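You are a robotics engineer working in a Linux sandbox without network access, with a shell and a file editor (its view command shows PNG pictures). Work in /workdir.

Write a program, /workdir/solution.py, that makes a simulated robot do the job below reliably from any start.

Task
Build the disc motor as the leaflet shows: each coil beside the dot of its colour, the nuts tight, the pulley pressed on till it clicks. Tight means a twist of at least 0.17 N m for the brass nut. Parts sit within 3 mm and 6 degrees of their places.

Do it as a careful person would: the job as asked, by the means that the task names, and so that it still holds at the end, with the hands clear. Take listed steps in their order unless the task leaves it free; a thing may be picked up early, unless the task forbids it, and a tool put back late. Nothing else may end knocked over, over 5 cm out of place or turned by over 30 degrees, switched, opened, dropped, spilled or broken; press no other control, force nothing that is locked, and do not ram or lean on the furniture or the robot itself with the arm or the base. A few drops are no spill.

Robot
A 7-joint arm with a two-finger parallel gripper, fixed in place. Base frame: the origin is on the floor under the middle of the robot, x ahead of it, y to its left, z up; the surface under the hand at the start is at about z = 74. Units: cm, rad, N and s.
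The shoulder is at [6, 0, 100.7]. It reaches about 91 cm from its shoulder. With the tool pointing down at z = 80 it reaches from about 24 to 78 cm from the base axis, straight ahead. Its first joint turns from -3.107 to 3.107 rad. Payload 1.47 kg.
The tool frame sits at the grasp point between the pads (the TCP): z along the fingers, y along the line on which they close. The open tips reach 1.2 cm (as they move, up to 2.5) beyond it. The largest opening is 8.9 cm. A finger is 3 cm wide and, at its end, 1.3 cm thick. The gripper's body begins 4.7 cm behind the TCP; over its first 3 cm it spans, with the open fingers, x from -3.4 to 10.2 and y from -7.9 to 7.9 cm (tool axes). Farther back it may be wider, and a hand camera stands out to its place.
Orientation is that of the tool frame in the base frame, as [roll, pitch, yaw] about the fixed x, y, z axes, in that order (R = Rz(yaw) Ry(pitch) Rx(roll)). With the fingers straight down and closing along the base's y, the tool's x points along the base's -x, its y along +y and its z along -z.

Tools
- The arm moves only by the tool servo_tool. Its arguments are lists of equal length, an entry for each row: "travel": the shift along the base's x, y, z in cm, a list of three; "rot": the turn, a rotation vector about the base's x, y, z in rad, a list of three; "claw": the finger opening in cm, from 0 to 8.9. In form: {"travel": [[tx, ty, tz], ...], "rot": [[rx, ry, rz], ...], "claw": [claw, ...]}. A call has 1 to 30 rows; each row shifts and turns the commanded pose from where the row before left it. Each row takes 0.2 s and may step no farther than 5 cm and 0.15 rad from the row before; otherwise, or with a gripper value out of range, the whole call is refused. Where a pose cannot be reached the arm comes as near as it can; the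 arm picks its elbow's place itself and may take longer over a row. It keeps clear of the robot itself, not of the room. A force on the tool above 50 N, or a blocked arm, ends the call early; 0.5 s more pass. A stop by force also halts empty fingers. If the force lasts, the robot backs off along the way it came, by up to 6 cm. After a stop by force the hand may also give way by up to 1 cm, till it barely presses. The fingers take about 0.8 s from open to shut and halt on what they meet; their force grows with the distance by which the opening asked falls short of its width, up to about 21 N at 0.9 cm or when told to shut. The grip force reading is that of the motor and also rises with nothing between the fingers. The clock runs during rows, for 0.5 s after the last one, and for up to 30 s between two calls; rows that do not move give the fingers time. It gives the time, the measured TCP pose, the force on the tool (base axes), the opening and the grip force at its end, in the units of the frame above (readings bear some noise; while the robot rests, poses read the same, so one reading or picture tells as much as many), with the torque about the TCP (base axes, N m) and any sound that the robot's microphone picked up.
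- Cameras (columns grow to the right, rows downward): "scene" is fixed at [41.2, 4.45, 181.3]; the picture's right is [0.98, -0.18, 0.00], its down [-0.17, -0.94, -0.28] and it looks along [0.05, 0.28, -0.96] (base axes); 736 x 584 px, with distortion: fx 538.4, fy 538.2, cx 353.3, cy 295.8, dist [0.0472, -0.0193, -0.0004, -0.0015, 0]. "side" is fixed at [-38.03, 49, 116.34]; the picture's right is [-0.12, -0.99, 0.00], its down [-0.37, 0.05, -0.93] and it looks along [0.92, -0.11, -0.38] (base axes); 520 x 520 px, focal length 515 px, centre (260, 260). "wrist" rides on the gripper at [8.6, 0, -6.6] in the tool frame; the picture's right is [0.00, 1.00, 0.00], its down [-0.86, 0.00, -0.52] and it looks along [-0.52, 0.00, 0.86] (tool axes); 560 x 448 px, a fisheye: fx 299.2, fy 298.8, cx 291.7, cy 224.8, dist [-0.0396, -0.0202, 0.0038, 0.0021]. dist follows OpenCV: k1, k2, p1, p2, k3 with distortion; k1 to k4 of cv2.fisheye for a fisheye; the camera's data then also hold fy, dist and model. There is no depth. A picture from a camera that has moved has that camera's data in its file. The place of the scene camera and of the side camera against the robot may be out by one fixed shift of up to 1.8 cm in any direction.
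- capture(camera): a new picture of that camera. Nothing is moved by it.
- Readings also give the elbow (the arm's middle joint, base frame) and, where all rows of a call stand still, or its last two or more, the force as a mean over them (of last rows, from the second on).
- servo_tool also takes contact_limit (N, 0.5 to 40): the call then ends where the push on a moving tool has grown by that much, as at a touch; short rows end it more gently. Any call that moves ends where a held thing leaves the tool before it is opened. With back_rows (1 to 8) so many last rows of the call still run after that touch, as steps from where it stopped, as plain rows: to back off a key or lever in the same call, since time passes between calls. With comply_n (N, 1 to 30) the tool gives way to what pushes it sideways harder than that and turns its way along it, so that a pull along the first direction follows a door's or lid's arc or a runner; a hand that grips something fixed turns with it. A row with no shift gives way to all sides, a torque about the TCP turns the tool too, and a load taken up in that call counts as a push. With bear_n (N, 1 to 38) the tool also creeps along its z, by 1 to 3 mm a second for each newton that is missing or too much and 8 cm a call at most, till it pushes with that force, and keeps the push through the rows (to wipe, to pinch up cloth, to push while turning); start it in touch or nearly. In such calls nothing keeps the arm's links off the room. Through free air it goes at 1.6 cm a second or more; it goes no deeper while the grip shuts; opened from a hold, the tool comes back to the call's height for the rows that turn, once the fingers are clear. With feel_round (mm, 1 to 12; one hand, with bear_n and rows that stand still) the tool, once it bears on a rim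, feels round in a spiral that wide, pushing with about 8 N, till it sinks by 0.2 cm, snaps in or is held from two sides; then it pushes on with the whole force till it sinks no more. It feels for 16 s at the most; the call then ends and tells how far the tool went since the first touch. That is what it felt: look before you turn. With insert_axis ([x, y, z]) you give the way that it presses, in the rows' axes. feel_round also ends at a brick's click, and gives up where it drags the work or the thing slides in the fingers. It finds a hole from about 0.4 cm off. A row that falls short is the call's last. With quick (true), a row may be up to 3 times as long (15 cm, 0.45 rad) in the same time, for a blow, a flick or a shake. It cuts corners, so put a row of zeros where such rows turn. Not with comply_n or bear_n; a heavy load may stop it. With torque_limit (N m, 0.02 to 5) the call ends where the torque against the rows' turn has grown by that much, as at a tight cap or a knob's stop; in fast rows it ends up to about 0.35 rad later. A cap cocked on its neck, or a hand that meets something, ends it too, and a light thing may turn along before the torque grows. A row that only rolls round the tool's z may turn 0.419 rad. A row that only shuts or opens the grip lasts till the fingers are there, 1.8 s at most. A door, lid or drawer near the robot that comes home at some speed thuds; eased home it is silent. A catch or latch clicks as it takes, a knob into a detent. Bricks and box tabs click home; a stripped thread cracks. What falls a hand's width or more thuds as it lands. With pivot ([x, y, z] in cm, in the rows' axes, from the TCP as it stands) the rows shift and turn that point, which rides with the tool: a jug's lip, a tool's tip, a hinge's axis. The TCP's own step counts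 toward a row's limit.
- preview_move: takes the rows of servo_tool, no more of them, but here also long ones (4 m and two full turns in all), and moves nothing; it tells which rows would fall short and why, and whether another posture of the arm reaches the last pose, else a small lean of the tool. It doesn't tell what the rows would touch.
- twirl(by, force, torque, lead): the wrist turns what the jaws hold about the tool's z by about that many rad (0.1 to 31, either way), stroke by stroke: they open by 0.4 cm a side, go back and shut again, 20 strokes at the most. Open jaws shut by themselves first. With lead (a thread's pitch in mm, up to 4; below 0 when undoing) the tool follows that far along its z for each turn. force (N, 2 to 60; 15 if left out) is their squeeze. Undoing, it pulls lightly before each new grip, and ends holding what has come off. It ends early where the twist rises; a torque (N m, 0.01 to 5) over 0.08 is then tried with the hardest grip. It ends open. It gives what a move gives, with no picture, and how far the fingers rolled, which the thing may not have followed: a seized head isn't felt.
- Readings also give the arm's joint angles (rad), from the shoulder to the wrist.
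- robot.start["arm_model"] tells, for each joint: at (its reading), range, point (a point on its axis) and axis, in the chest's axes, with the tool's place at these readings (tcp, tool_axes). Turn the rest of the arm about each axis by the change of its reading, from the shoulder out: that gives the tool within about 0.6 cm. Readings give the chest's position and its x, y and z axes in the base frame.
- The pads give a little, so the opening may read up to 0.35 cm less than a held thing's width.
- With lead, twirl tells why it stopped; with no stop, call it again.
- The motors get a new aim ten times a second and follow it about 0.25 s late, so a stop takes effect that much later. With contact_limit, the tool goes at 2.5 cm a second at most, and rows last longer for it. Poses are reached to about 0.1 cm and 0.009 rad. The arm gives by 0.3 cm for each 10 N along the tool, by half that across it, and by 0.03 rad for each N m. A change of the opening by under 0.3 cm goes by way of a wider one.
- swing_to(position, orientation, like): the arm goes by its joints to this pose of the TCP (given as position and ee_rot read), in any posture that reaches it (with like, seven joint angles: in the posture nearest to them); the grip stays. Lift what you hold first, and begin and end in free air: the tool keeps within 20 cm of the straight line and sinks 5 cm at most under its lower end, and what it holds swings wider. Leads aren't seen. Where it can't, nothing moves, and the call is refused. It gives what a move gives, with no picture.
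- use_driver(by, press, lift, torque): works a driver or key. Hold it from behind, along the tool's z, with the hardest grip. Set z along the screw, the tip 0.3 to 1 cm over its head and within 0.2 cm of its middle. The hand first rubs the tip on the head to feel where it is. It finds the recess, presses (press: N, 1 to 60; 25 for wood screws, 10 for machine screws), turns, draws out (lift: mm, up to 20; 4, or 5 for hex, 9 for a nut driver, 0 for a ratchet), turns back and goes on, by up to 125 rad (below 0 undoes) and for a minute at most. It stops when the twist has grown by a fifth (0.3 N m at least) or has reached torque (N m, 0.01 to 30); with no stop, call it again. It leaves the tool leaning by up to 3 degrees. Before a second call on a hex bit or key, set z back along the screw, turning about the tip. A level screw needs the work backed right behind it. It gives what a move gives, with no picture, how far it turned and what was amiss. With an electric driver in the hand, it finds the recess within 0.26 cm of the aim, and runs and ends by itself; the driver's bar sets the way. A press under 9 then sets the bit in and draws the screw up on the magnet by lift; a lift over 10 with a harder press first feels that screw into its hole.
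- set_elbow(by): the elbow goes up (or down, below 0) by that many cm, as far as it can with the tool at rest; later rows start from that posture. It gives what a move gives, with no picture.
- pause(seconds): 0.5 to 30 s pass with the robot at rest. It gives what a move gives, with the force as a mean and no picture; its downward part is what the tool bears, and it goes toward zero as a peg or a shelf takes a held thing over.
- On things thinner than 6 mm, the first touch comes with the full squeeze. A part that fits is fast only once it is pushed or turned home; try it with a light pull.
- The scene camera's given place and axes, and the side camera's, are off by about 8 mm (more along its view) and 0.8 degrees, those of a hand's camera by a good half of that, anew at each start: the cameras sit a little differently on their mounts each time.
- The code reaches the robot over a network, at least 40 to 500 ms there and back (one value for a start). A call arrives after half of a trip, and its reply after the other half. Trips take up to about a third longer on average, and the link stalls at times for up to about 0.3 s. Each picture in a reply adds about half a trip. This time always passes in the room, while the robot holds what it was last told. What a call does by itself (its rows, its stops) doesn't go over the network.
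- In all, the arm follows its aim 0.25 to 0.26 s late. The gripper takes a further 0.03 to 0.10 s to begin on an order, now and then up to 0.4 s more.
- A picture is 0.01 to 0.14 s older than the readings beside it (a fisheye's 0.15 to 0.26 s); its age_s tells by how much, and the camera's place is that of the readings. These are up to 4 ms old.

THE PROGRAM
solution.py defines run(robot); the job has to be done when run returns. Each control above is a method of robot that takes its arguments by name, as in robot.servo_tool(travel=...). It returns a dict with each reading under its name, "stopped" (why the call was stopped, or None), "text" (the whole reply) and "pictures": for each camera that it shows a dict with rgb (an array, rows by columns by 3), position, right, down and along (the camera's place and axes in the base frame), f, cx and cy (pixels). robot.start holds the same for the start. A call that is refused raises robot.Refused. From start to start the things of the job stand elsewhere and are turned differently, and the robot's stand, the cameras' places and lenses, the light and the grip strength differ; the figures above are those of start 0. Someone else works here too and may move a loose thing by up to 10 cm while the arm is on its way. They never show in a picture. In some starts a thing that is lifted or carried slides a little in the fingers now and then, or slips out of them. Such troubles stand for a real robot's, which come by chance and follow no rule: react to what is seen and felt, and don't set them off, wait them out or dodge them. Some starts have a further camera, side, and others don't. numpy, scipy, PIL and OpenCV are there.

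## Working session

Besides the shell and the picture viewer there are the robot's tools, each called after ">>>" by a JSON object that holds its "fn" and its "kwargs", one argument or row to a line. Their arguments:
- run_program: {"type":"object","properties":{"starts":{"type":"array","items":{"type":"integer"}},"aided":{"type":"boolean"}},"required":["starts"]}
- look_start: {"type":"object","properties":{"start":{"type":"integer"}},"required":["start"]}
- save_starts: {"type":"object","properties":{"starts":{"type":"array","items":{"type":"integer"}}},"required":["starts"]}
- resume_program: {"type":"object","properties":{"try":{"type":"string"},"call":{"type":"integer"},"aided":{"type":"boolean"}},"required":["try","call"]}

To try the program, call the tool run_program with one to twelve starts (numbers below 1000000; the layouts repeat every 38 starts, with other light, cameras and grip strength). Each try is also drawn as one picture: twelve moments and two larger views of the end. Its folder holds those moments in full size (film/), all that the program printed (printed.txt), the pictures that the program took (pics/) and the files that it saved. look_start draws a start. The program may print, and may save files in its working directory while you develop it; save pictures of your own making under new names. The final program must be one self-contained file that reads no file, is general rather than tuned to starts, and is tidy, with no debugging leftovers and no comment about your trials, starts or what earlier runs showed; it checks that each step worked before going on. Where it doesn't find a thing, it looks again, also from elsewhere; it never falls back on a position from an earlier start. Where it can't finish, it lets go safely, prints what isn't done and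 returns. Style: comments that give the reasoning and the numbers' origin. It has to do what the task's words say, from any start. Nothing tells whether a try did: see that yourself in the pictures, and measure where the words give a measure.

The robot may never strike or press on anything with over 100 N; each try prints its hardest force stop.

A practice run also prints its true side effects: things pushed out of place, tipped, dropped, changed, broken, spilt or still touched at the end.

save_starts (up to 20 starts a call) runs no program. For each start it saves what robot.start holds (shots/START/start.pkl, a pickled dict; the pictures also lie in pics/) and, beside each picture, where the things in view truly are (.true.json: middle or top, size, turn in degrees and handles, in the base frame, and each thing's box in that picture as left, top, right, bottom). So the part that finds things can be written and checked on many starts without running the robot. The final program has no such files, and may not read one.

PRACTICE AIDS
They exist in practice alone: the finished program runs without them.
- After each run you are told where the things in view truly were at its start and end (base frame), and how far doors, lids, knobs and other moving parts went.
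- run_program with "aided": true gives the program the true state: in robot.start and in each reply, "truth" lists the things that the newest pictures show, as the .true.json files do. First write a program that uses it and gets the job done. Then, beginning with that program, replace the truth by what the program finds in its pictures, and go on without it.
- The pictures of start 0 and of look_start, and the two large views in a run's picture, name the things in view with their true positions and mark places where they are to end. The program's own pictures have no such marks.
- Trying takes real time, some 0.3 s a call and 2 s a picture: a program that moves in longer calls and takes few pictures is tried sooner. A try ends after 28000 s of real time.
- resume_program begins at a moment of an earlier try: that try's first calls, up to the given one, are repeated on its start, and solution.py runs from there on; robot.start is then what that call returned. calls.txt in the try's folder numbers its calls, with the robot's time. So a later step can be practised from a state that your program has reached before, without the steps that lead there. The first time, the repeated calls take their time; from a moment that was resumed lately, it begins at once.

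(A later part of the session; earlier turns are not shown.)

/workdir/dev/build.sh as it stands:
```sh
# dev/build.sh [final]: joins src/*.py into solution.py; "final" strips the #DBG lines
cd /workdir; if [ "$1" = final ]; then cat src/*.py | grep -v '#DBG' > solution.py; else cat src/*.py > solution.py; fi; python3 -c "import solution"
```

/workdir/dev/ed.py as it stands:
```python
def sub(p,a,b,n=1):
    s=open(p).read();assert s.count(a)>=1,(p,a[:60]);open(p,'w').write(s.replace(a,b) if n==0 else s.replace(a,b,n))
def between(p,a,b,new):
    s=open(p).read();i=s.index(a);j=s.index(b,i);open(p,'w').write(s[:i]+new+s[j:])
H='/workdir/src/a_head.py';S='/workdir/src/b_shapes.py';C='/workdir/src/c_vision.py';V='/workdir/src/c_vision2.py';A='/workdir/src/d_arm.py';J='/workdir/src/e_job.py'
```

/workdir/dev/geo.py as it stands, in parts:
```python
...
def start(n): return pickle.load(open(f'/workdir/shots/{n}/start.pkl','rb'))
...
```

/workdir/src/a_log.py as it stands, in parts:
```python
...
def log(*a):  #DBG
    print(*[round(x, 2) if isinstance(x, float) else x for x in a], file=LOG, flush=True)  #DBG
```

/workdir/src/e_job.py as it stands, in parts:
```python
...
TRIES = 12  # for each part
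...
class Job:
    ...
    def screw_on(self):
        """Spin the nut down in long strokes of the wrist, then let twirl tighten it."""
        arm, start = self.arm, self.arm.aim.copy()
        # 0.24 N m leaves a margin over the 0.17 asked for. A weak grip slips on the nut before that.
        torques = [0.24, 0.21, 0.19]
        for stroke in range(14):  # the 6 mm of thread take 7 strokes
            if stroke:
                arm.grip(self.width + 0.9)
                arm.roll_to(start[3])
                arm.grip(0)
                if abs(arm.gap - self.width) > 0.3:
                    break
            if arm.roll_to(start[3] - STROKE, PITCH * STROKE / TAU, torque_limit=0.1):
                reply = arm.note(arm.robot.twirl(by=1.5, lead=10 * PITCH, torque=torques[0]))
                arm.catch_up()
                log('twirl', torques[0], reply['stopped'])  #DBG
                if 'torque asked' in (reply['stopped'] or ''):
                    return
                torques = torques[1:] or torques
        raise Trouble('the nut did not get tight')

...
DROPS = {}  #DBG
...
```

View /workdir/v/a.png

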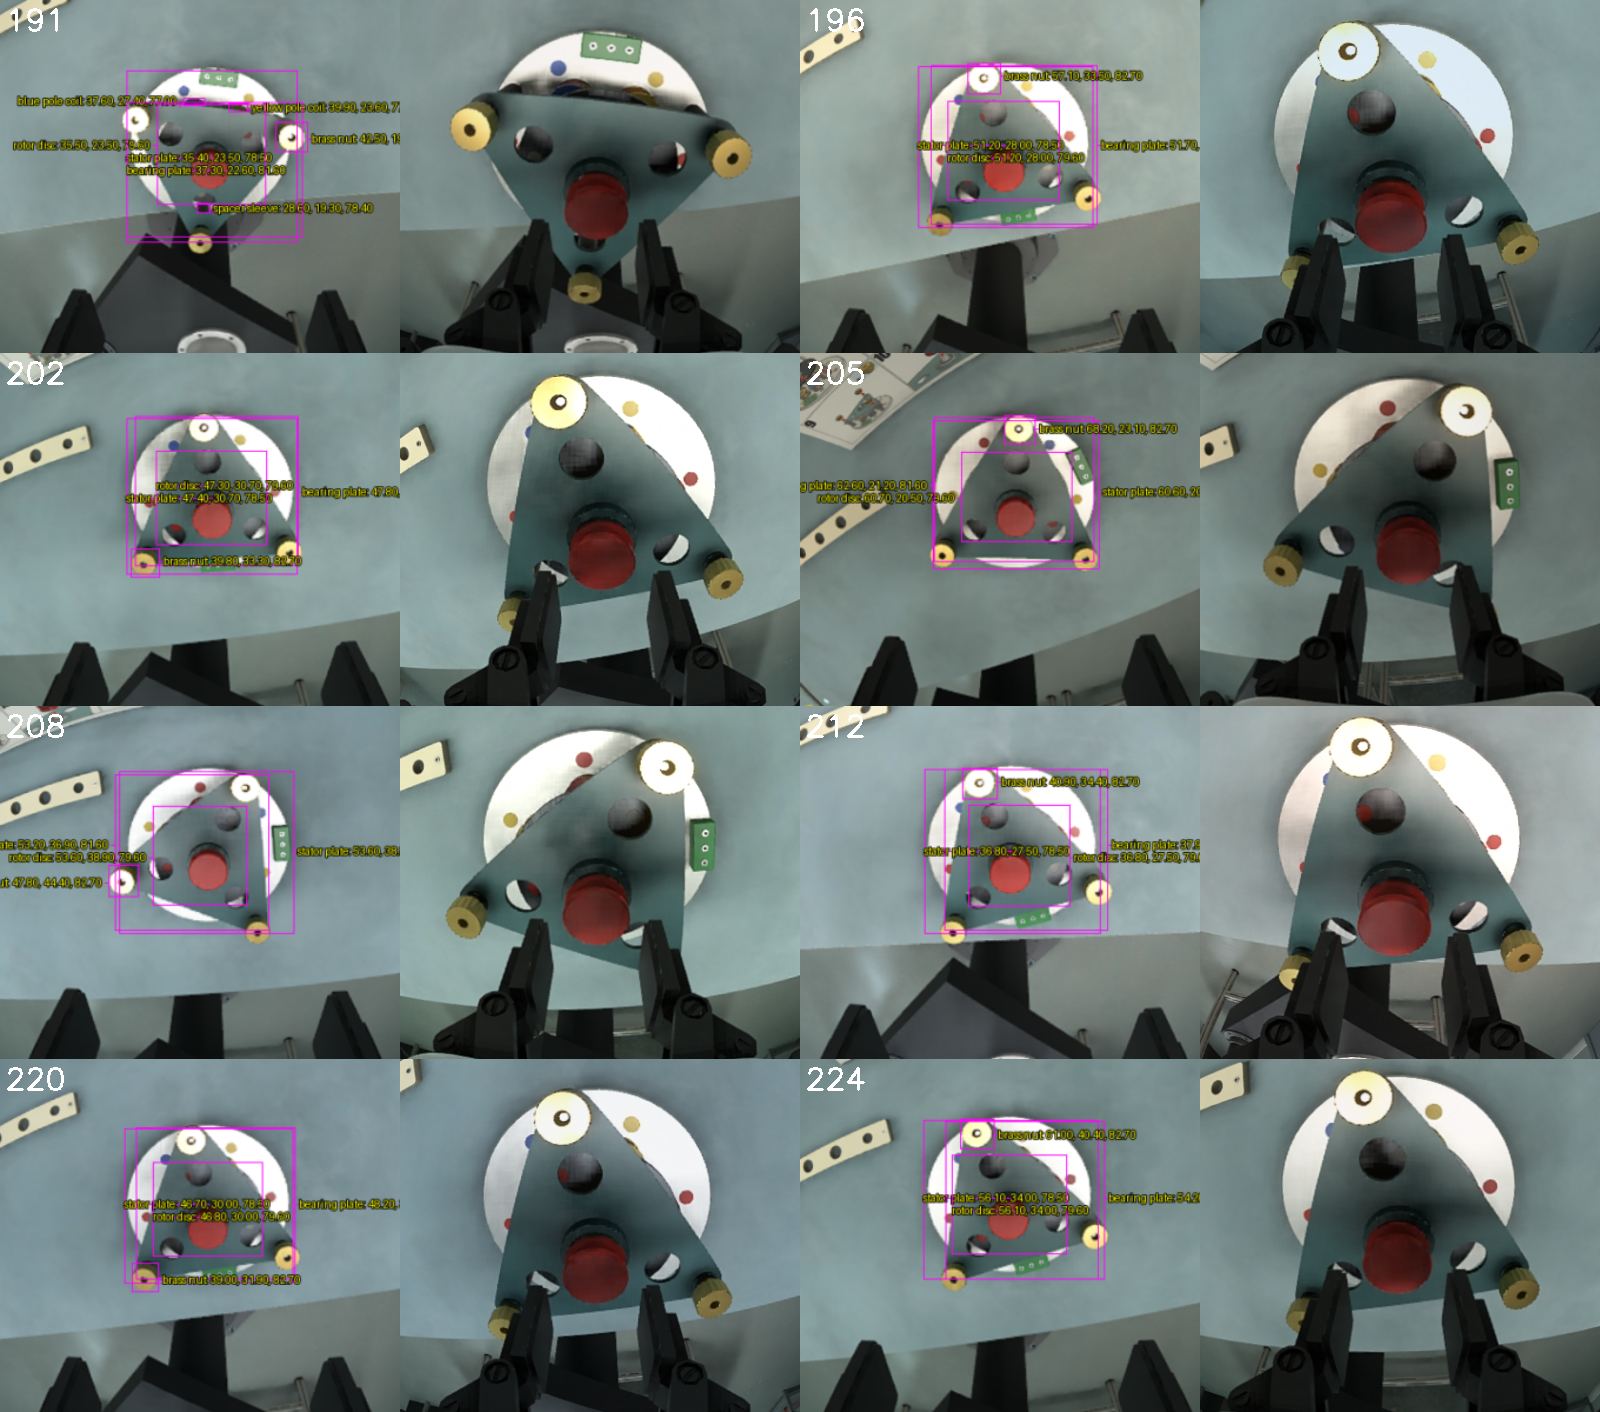

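View /workdir/v/b.png

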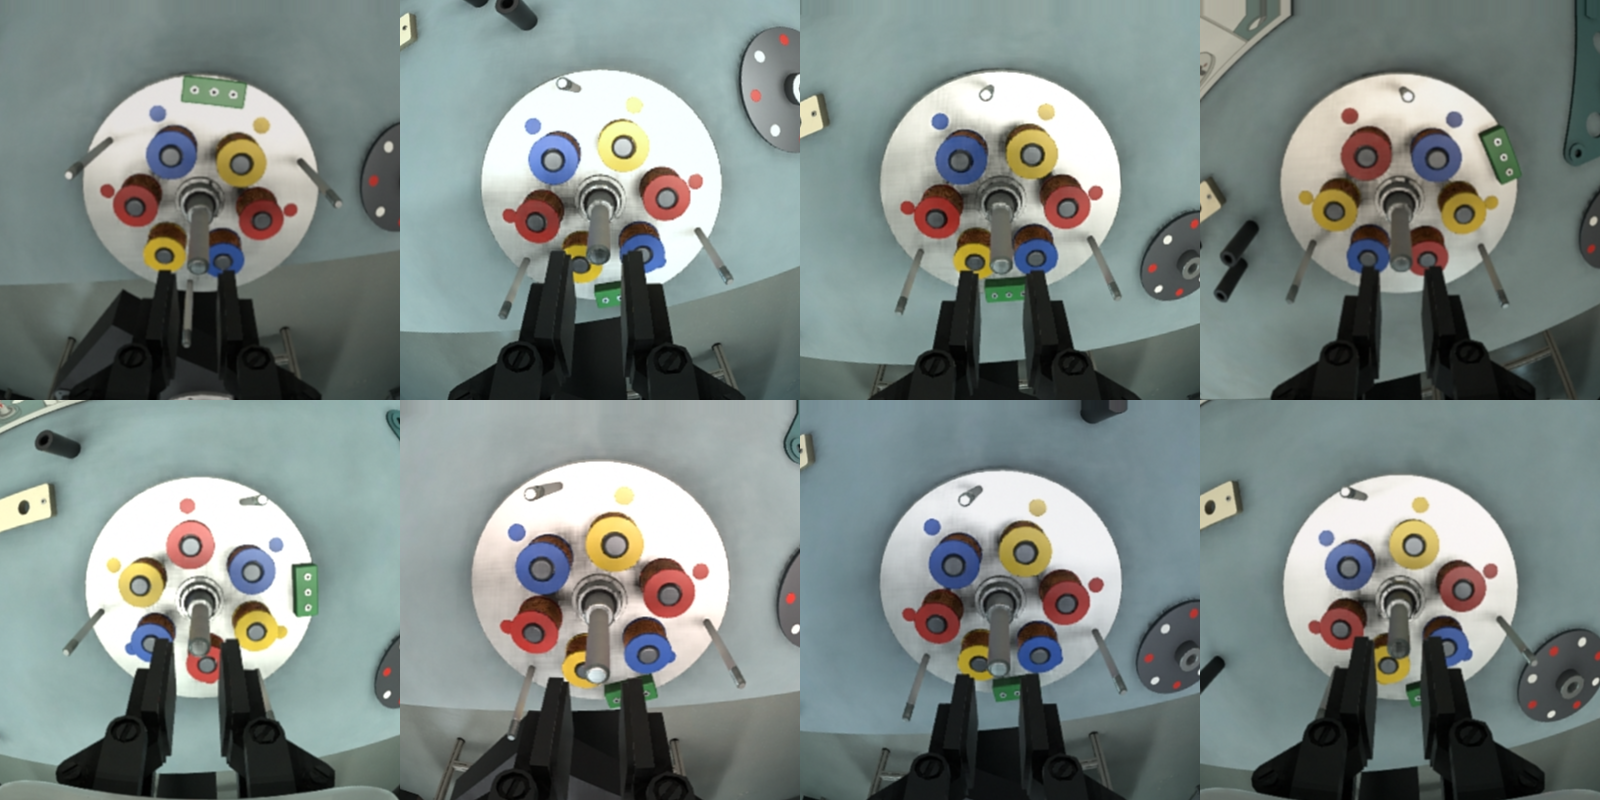

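```bash
cd /workdir; for s in 191 202 208; do echo == $s; n=$(grep -n "^twirl 0.24 None" runs/026_start$s/log.txt | head -1 | cut -d: -f1); sed -n "$((n-14)),$((n+8))p" runs/026_start$s/log.txt | sed 's/ e \[[^]]*\] \[[^]]*\]//' | cut -c1-200; done; grep -n "twirl" runs/026_start191/calls.txt | head; grep -h "^twirl" runs/02[2-6]_*/log.txt | cut -c1-30 | sort | uniq -c
```

```text
== 191
look 98
gripped 0.55 [ 0.02 -0.    0.  ] in hand [-0.   0.   3.4]
plan_drop [0.92 3.41 1.27]
travel [28.64 19.36 87.58  3.41  0.  ]
    841.6 [28.61 19.37 87.63] F [-0.2 -1.1 -0.1] g 2.37 f 23.2 q [ 0.12  0.08  0.85 -2.77]  
    842.7 [28.62 19.38 87.62] F [-0.6  0.3 -1.1] g 2.37 f 23.3 q [-0.01 -0.    0.85 -2.7 ]  
    844.0 [28.62 19.38 87.62] F [-0.1 -0.7 -0.6] g 2.37 f 22.6 q [-0.01  0.    0.85 -2.7 ]  
look 99
held nut 0.48 0.48 0.48 [ 0.01  0.01 -0.01] [-0.   -0.57 -0.  ]
stator 0.64 stator False [0.03 0.02 0.  ] -0.03
    847.3 [28.68 19.35 85.69] F [ 0.   0.2 -0.2] g 2.37 f 22.8 q [-0.01 -0.    0.77 -2.7 ] stopped in row 9: the force on the tool changed by as much as was asked; the commanded pose now lies on the r
lowered -0.02
    850.4 [28.59 19.32 85.67] F [-0.5 -1.1  1. ] g 2.37 f 22.9 q [0.54 0.34 0.81 0.04] stopped in row 10: the torque grew by the amount asked; the commanded pose is now the measured one 
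    857.5 [28.61 19.37 85.64] F [ 0.   0.1 -0.4] g 3.77 f 0.0 q [0.74 0.48 0.86 1.43]  
twirl 0.24 None
    858.6 [28.61 19.37 85.64] F [0.2 0.3 0.4] g 3.26 f 0.0 q [0.74 0.48 0.86 1.43]  
    861.8 [28.67 19.32 85.67] F [0.3 0.1 0.8] g 3.26 f 0.1 q [-0.14 -0.08  0.77 -2.65]  
    863.0 [28.67 19.33 85.68] F [-0.3 -0.5 -0.4] g 2.51 f 23.0 q [-0.14 -0.08  0.77 -2.65]  
    866.6 [28.62 19.36 85.59] F [ 1.1 -0.6 -0.4] g 2.51 f 22.9 q [0.9  0.62 0.92 2.21]  
    867.8 [28.62 19.36 85.58] F [-0.1 -0.2 -0.7] g 3.24 f 0.0 q [0.9  0.62 0.92 2.21]  
    871.4 [28.6  19.32 85.55] F [-0.6 -0.5 -0.6] g 3.24 f 0.0 q [-0.13 -0.07  0.76 -2.66]  
    872.5 [28.59 19.31 85.55] F [-0.7  0.2  0.4] g 2.41 f 22.9 q [-0.13 -0.07  0.76 -2.66]  
    876.1 [28.63 19.31 85.45] F [-0.1  1.   0.1] g 2.41 f 22.4 q [0.9  0.63 0.91 2.21]  
== 202
    1080.0 [48.97 22.93 85.52] F [3.4 2.4 1.1] g 2.44 f 19.7 q [-0.47  0.14  0.81  2.6 ]  
    1081.1 [48.91 22.88 85.46] F [-0.2 -0.3  0.1] g 3.36 f 0.0 q [-0.47  0.14  0.81  2.6 ]  
    1084.7 [48.99 22.97 85.43] F [0.7 1.1 0. ] g 3.36 f 0.1 q [ 0.1  -0.03  0.8  -2.68]  
    1086.0 [48.98 22.92 85.45] F [ 1.7 -1.3  0.3] g 2.49 f 20.1 q [ 0.1  -0.03  0.8  -2.68]  
    1089.5 [48.95 22.93 85.36] F [ 1.4 -0.8  0. ] g 2.49 f 20.1 q [-0.5   0.15  0.81  2.59]  
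    1090.7 [48.98 22.93 85.48] F [ 0.7 -0.2 -0.2] g 3.36 f 0.2 q [-0.5   0.15  0.81  2.59]  
    1094.2 [48.95 23.06 85.42] F [ 0.7 -1.2 -0.3] g 3.36 f 0.0 q [ 0.08 -0.02  0.81 -2.69]  
    1095.5 [48.99 22.91 85.46] F [ 0.1 -1.9  0.5] g 2.48 f 19.2 q [ 0.08 -0.02  0.81 -2.68]  
    1099.0 [48.97 22.93 85.35] F [ 0.4 -1.4  0.3] g 2.48 f 20.0 q [-0.47  0.14  0.81  2.6 ]  
    1100.2 [48.97 22.93 85.36] F [-0.3 -0.4 -0.4] g 3.3 f 0.0 q [-0.47  0.14  0.81  2.6 ]  
    1103.7 [48.93 22.91 85.37] F [0.4 0.8 0.1] g 3.3 f 0.0 q [ 0.12 -0.03  0.8  -2.68]  
    1105.0 [48.96 22.89 85.38] F [-0.1 -0.5 -0.8] g 2.42 f 20.0 q [ 0.12 -0.03  0.8  -2.68]  
    1108.9 [48.93 22.89 85.3 ] F [ 0.1 -0.9  0.1] g 2.42 f 20.0 q [-0.49  0.15  0.81  2.58] stopped in row 14: the torque grew by the amount asked; the commanded pose is now the measured one 
    1130.0 [48.95 22.92 85.29] F [ 0.4  0.1 -0.1] g 3.71 f 0.1 q [-0.36  0.1   0.81  2.01]  
twirl 0.24 None
    1131.4 [48.95 22.93 85.28] F [-0.3 -0.5 -1. ] g 3.3 f 0.1 q [-0.36  0.1   0.81  2.01]  
    1134.8 [49.   22.92 85.34] F [-0.1 -0.9  0. ] g 3.3 f 0.0 q [ 0.21 -0.06  0.81 -2.67]  
    1135.9 [49.   22.91 85.3 ] F [-0.1  0.9 -0.4] g 2.48 f 20.1 q [ 0.21 -0.06  0.81 -2.67]  
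    1137.1 [49.03 22.91 85.31] F [ 1.7  0.7 -0.7] g 2.48 f 19.7 q [ 0.21 -0.06  0.8  -2.64] stopped in row 3: the torque grew by the amount asked; the commanded pose is now the measured one 
    1149.5 [49.08 22.87 85.3 ] F [0.7 0.5 0.5] g 3.77 f 0.1 q [ 0.18 -0.05  0.8  -2.29] the twist at the wrist rose to the torque asked for 
twirl 0.21 the twist at the wrist rose to the torque asked for
    1150.4 [49.08 22.87 85.3 ] F [-0.1 -0.2  0.6] g 3.77 f 0.1 q [ 0.18 -0.05  0.8  -2.29]  
    1151.7 [49.06 22.94 88.21] F [0.1 0.3 0.2] g 3.77 f 0.0 q [ 0.19 -0.04  0.88 -2.3 ]  
== 208
plan_drop [0.92 3.34 1.3 ]
travel [61.22 41.23 87.62  3.34  0.  ]
    1249.2 [61.21 41.24 87.64] F [ 0.3 -0.8 -0.6] g 2.43 f 28.6 q [ 0.63 -0.53  1.35 -2.49]  
    1250.3 [61.2  41.15 89.21] F [-0.2  0.  -1. ] g 2.43 f 28.0 q [ 0.63 -0.52  1.39 -2.5 ]  
    1251.8 [61.31 41.22 89.21] F [ 0.8 -0.2  0.1] g 2.43 f 27.7 q [ 0.05 -0.04  1.31 -2.68]  
    1253.1 [61.18 41.18 87.64] F [ 1.  -0.5 -1.4] g 2.43 f 27.8 q [ 0.05 -0.04  1.28 -2.68]  
    1254.3 [61.18 41.18 87.64] F [-0.5 -0.5 -0.2] g 2.43 f 27.3 q [ 0.05 -0.04  1.28 -2.68]  
look 137
held nut 0.46 0.48 0.48 [-0.02  0.    0.02] [-0.   -0.08  0.  ]
stator 0.37 stator False [-0.06 -0.09  0.  ] 0.29
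    1257.4 [61.21 41.18 85.73] F [ 0.2 -0.1  0.7] g 2.43 f 27.5 q [ 0.06 -0.05  1.23 -2.68] stopped in row 9: the force on the tool changed by as much as was asked; the commanded pose now lies on the 
lowered -0.02
    1260.2 [61.28 41.2  85.67] F [0.5 1.  0.3] g 2.4 f 28.4 q [-0.46  0.39  1.25  0.48] stopped in row 10: the torque grew by the amount asked; the commanded pose is now the measured one 
    1267.2 [61.25 41.16 85.65] F [0.  0.3 0.6] g 3.76 f 0.2 q [-0.49  0.42  1.26  1.96]  
twirl 0.24 None
    1268.3 [61.25 41.17 85.65] F [-0.2 -0.2  0.1] g 3.33 f 0.0 q [-0.49  0.42  1.26  1.96]  
    1271.8 [61.25 41.2  85.62] F [ 0.9 -0.8 -0.7] g 3.33 f 0.1 q [ 0.33 -0.29  1.26 -2.58]  
    1273.1 [61.25 41.24 85.66] F [-0.6 -0.6 -0.5] g 2.45 f 27.7 q [ 0.33 -0.29  1.26 -2.58]  
    1276.6 [61.21 41.18 85.58] F [ 1.5  0.7 -0.4] g 2.44 f 28.1 q [-0.58  0.48  1.28  2.5 ]  
    1277.7 [61.21 41.17 85.57] F [0.5 0.4 0.8] g 3.37 f 0.1 q [-0.57  0.48  1.28  2.5 ]  
    1281.4 [61.22 41.3  85.65] F [-0.3  0.5 -0.4] g 3.37 f 0.0 q [ 0.31 -0.27  1.26 -2.59]  
    1282.7 [61.22 41.21 85.65] F [ 0.8 -0.3  0.5] g 2.51 f 28.1 q [ 0.31 -0.27  1.26 -2.59]  
    1286.2 [61.22 41.18 85.54] F [-0.1 -1.1  2.1] g 2.51 f 27.9 q [-0.56  0.47  1.27  2.5 ]  
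450:450 857.5 s twirl
479:479 934.1 s twirl
526:526 1053.8 s twirl
572:572 1171.5 s twirl
     10 twirl 0.21 the twist at the wr
     10 twirl 0.24 None
     43 twirl 0.24 the twist at the wr
```

```bash
cd /workdir; ls runs | cut -c1-3 | uniq | tr '\n' ' '; grep -l "^X " runs/*/log.txt; for f in $(grep -l "^X " runs/*/log.txt | head -2); do grep "^X " $f | cut -c1-220 | head -48; done
```

```text
003 004 005 006 007 008 009 010 011 012 013 014 015 016 017 018 019 020 021 022 023 024 025 026 runs/020_start30/log.txt
runs/020_start31/log.txt
X first T -0.12 f 28.4 q7 2.302 stopped in row 14: the torque grew by th 
X mean -0.007
X zero -0.042
X step T 0.14 f 28.4 q7 -1.477  
X mean 0.043
X step T 0.2 f 28.0 q7 -1.342  
X mean 0.068
X step T 0.29 f 27.9 q7 -1.204  
X mean 0.133
X step T 0.18 f 28.1 q7 -1.063  
X mean 0.113
X step T 0.11 f 27.7 q7 -0.937  
X mean 0.023
X step T 0.15 f 27.8 q7 -0.801  
X mean 0.073
X step T 0.24 f 27.8 q7 -0.668  
X mean 0.105
X step T 0.11 f 27.9 q7 -0.527  
X mean 0.065
X step T 0.07 f 28.0 q7 -0.393  
X mean -0.032
X step T 0.22 f 27.8 q7 -0.264  
X mean 0.147
X lim0.17 T -0.13 f 28.1 q7 -1.731 stopped in row 4: the torque grew by the 
X mean -0.035
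X lim0.2 T -0.11 f 28.2 q7 -1.716 stopped in row 7: the torque grew by the 
X mean -0.04
X lim0.22 T -0.08 f 28.1 q7 -1.703 stopped in row 7: the torque grew by the 
X mean -0.023
X lim0.24 T -0.03 f 27.8 q7 -1.679 stopped in row 8: the torque grew by the 
X mean -0.012
X lim0.27 T -0.07 f 28.4 q7 -1.656 stopped in row 8: the torque grew by the 
X mean 0.008
X {'torque': 0.24} T -0.03 f 0.0 q7 -1.641 the twist at the wrist rose to the torqu 
X    ['fingers rolled: 0.279', 'strokes: 2', 'stopped: the twist at the wrist rose to the torque asked for']
X {'torque': 0.2} T 0.01 f 0.1 q7 -1.649 the twist at the wrist rose to the torqu 
X    ['fingers rolled: 0.279', 'strokes: 2', 'stopped: the twist at the wrist rose to the torque asked for']
X {'torque': 0.24, 'force': 60} T -0.01 f 0.1 q7 -1.625 the twist at the wrist rose to the torqu 
X    ['fingers rolled: 0.367', 'strokes: 2', 'stopped: the twist at the wrist rose to the torque asked for']
X {'torque': 0.3, 'force': 60} T 0.0 f 0.0 q7 -0.939  
X    ['fingers rolled: 0.995', 'strokes: 2']
X first T 0.01 f 26.4 q7 -2.569 stopped in row 3: the torque grew by the 
X mean 0.027
X zero 0.035
X step T 0.01 f 26.3 q7 -1.883  
X mean 0.057
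X step T 0.13 f 27.3 q7 -1.744  
X mean 0.057
X step T 0.22 f 26.6 q7 -1.604  
X mean 0.108
X step T 0.2 f 26.8 q7 -1.457  
X mean 0.083
X step T 0.19 f 27.2 q7 -1.314  
X mean 0.072
X step T 0.06 f 26.8 q7 -1.168  
X mean -0.007
X step T 0.22 f 26.5 q7 -1.028  
X mean 0.06
X step T 0.12 f 27.0 q7 -0.883  
X mean 0.098
X step T 0.04 f 26.9 q7 -0.756  
X mean 0.022
X step T -0.04 f 26.4 q7 -0.614  
X mean -0.032
X lim0.17 T -0.09 f 27.2 q7 -1.894 stopped in row 2: the torque grew by the 
X mean 0.01
X lim0.2 T -0.02 f 26.2 q7 -1.981 stopped in row 2: the torque grew by the 
X mean 0.04
X lim0.22 T -0.03 f 26.9 q7 -1.986 stopped in row 2: the torque grew by the 
X mean 0.003
X lim0.24 T 0.03 f 27.5 q7 -1.963 stopped in row 3: the torque grew by the 
X mean 0.048
X lim0.27 T -0.04 f 27.0 q7 -1.974 stopped in row 2: the torque grew by the 
X mean 0.053
X {'torque': 0.24} T 0.02 f 0.0 q7 -1.93 the twist at the wrist rose to the torqu 
X    ['fingers rolled: 0.017', 'strokes: 2', 'stopped: the twist at the wrist rose to the torque asked for']
X {'torque': 0.2} T -0.01 f 0.1 q7 -1.96 the twist at the wrist rose to the torqu 
X    ['fingers rolled: 0.017', 'strokes: 2', 'stopped: the twist at the wrist rose to the torque asked for']
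X {'torque': 0.24, 'force': 60} T -0.02 f 0.1 q7 -1.936 the twist at the wrist rose to the torqu 
X    ['fingers rolled: 0.017', 'strokes: 2', 'stopped: the twist at the wrist rose to the torque asked for']
X {'torque': 0.3, 'force': 60} T -0.01 f 0.1 q7 -1.374 the twist at the wrist rose to the torqu 
X    ['fingers rolled: 0.506', 'strokes: 2', 'stopped: the twist at the wrist rose to the torque asked for']
```

```bash
cd /workdir; cat > dev/nuts.py <<'E'
import re,glob,sys
for f in sorted(glob.glob('/workdir/runs/02[3-9]_*/log.txt')):
    out=[];on=False
    for l in open(f):
        if l.startswith('SEAT'): on=l.startswith('SEAT nut');go=False
        if on and l.startswith('lowered'): go=True;roll=0;q=None;F=[];tw=[];t=0;pg=9
        elif on and go:
            m=re.search(r'^ +([\d.]+) .* g ([\d.]+) f ([\d.]+) q \[([^\]]*)\]',l)
            if m:
                g,fo,qq=float(m[2]),float(m[3]),float(m[4].split()[3])
                if fo>8: F.append(fo)
                if fo>8 and (q is None or pg<2.7): roll+=qq-(q if q is not None else -2.7)
                dt=float(m[1])-t;t=float(m[1]);q=qq;pg=g
            if l.startswith('twirl'): tw.append('%s%s(%ds@%.1f)'%(l.split()[1],'+' if 'rose' in l else '-',dt,roll/6.283))
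            if l.startswith('VERIFY'): out.append('F%.0f %s'%(sorted(F)[len(F)//2],' '.join(tw)));go=False
    if out: print(f.split('/')[-2],' | '.join(out))
E
python3 dev/nuts.py
```

```text
023_start11 F28 0.24+(11s@5.6) | F28 0.24+(18s@6.0) | F28 0.24+(12s@6.0)
023_start32 F28 0.24+(18s@6.0) | F28 0.24+(11s@5.5) | F28 0.24+(11s@5.7)
023_start35 F28 0.24+(14s@5.6) | F28 0.24+(20s@5.6) | F28 0.24+(22s@5.9)
023_start37 F28 0.24-(6s@0.2) 0.21+(12s@5.4) | F28 0.24+(11s@5.9) | F28 0.24+(14s@5.8)
024_start101 F28 0.24+(17s@5.6) | F28 0.24+(12s@5.8) | F28 0.24+(13s@5.6)
024_start118 F25 0.24+(11s@5.6) | F25 0.24-(13s@0.7) 0.21+(11s@5.5) | F25 0.24+(11s@5.7)
024_start133 F28 0.24+(18s@5.7) | F28 0.24-(6s@0.3) 0.21+(12s@5.4) | F28 0.24+(12s@5.7)
024_start147 F28 0.24+(18s@5.6) | F28 0.24+(18s@5.7)
024_start162 F28 0.24-(7s@0.6) 0.21+(13s@5.4) | F28 0.24+(18s@5.9) | F28 0.24+(13s@5.8)
024_start176 F28 0.24+(17s@5.6) | F28 0.24-(7s@0.3) 0.21+(11s@5.7) | F28 0.24+(11s@5.9)
026_start191 F23 0.24-(7s@0.4) 0.21+(12s@5.2) | F23 0.24+(19s@6.0) | F23 0.24+(19s@6.0)
026_start196 F28 0.24+(11s@5.6) | F28 0.24+(11s@5.9) | F28 0.24+(11s@5.8)
026_start202 F20 0.24+(11s@5.6) | F20 0.24+(21s@5.9) | F20 0.24-(21s@5.9) 0.21+(12s@5.9)
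026_start205 F28 0.24+(11s@5.6) | F28 0.24-(6s@0.4) 0.21+(11s@5.5) | F28 0.24+(12s@5.7)
026_start208 F28 0.24+(11s@5.6) | F28 0.24+(12s@5.7) | F28 0.24-(7s@0.5) 0.21+(11s@5.5)
026_start212 F28 0.24+(11s@5.9) | F28 0.24+(11s@5.9) | F28 0.24+(18s@6.0)
026_start220 F26 0.24+(18s@5.6) | F26 0.24+(12s@6.0) | F26 0.24+(21s@5.9)
026_start224 F28 0.24-(13s@0.7) 0.21+(11s@5.4) | F28 0.24+(13s@5.6) | F28 0.24+(11s@5.6)
```

```bash
cd /workdir/dev; python3 - <<'E'
from ed import *
sub(J,'''                torques = torques[1:] or torques
''','''                if stroke > 1:  # before that, it is only the thread's first bite that stops a stroke
                    torques = torques[1:] or torques
''')
E
cat > slips.py <<'E'
import re,glob,numpy as np
for f in sorted(glob.glob('/workdir/runs/02[2-9]_*/log.txt')):
    if '025_' in f: continue
    L=open(f).read().split('\n');st=None
    for i,l in enumerate(L):
        if l.startswith('mount'): st=np.array(re.findall(r'\[([^\]]*)\]',l)[1].split(),float)
        if l.startswith('PICK'): pk=np.array(re.findall(r'\[([^\]]*)\]',l)[0].split(),float);kind=l.split()[1]
        if l.startswith('TROUBLE') and ('slipped' in l or 'left the' in l):
            t0=float(l.split()[-1]);tr=[];ex=None;n=0
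            for m in L[i+1:]:
                if m.startswith('TROUBLE'): tr.append(m[8:50])
                if m.startswith('EXAMINED'): n+=1
                if m.startswith('PICK '+kind) and ex is None: ex=np.array(re.findall(r'\[([^\]]*)\]',m)[0].split(),float)
                if m.startswith('VERIFY'): break
            print(f.split('/')[-2],kind,'from r%.0f'%np.hypot(*(pk-st)[:2]),'next pick', ex is not None and 'r%.0f z%.1f'%(np.hypot(*(ex-st)[:2]),ex[2]),'examined',n,tr[:3])
E
python3 slips.py
```

```text
022_start11 plate from r25 next pick r25 z74.0 examined 1 []
022_start27 bearing from r15 next pick r15 z74.0 examined 1 []
022_start9 coil from r32 next pick r32 z74.0 examined 1 []
023_start11 rotor from r19 next pick r19 z74.0 examined 1 []
023_start2 coil from r24 next pick r16 z74.0 examined 1 []
023_start32 bearing from r15 next pick r14 z74.0 examined 1 []
023_start32 coil from r33 next pick r24 z74.0 examined 1 []
023_start32 sleeve from r31 next pick r25 z74.8 examined 1 []
023_start32 plate from r37 next pick r10 z76.1 examined 6 ['the fingers met something on the way down ', 'the fingers met something on the way down ', 'the fingers met something on the way down ']
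023_start32 nut from r34 next pick r20 z76.0 examined 3 []
023_start32 nut from r46 next pick r38 z76.0 examined 3 []
023_start36 shaft from r21 next pick r33 z75.1 examined 7 ['the shaft is out of reach at 427.5', 'the shaft is out of reach at 532.8', 'the shaft is out of reach at 643.1']
024_start101 shaft from r24 next pick r24 z74.0 examined 1 []
024_start101 nut from r31 next pick r19 z76.3 examined 8 ['the nut is not where it was at 962.9', 'the nut is not where it was at 1082.5', 'the nut is not where it was at 1177.2']
024_start118 nut from r33 next pick r13 z76.0 examined 3 []
024_start147 coil from r33 next pick r10 z77.4 examined 2 []
024_start147 plate from r25 next pick r25 z74.0 examined 1 []
024_start147 nut from r46 next pick r28 z74.0 examined 58 ['no nut was found at 1597.2', 'the nut is not where it was at 1898.2', 'the nut is not where it was at 2210.8']
024_start176 bearing from r25 next pick False examined 0 []
024_start176 nut from r39 next pick r43 z76.0 examined 3 []
024_start36 coil from r22 next pick r23 z74.0 examined 1 []
026_start191 coil from r31 next pick r36 z74.0 examined 1 []
026_start196 coil from r14 next pick r6 z77.3 examined 2 []
026_start196 plate from r39 next pick r38 z74.0 examined 1 []
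026_start196 bearing from r30 next pick r20 z74.0 examined 1 []
026_start196 nut from r29 next pick r17 z75.3 examined 7 ['the nut slipped out of the fingers at 1596']
026_start196 nut from r19 next pick r36 z76.1 examined 4 []
026_start202 bearing from r22 next pick r22 z74.0 examined 1 []
026_start202 pulley from r28 next pick r35 z75.7 examined 4 []
026_start208 coil from r45 next pick r41 z74.0 examined 1 []
026_start208 nut from r37 next pick r34 z75.2 examined 3 []
026_start224 coil from r32 next pick r33 z74.0 examined 1 []
026_start224 nut from r30 next pick r31 z75.3 examined 3 []
```

```bash
cd /workdir; cat > src/f_test.py <<'E'
def test_setup(job):  #DBG
    global TRIES; TRIES = 6  #DBG
    rng = np.random.default_rng(int(abs(np.sum(job.arm.robot.start['pictures']['scene']['position']) * 1000)))  #DBG
    w = np.array([2, .3, .3, .3, .3, .3, .5, 2, 3, 1, 1, 1, 3, 2, .8, .8, .8, 2.5])  #DBG
    DROPS.update({int(s): [round(rng.uniform(0.4, 0.9), 2)] for s in rng.choice(18, 3, False, w / w.sum())})  #DBG
    log('DROPS', DROPS)  #DBG
E
bash dev/build.sh
```

```text
(no output)
```

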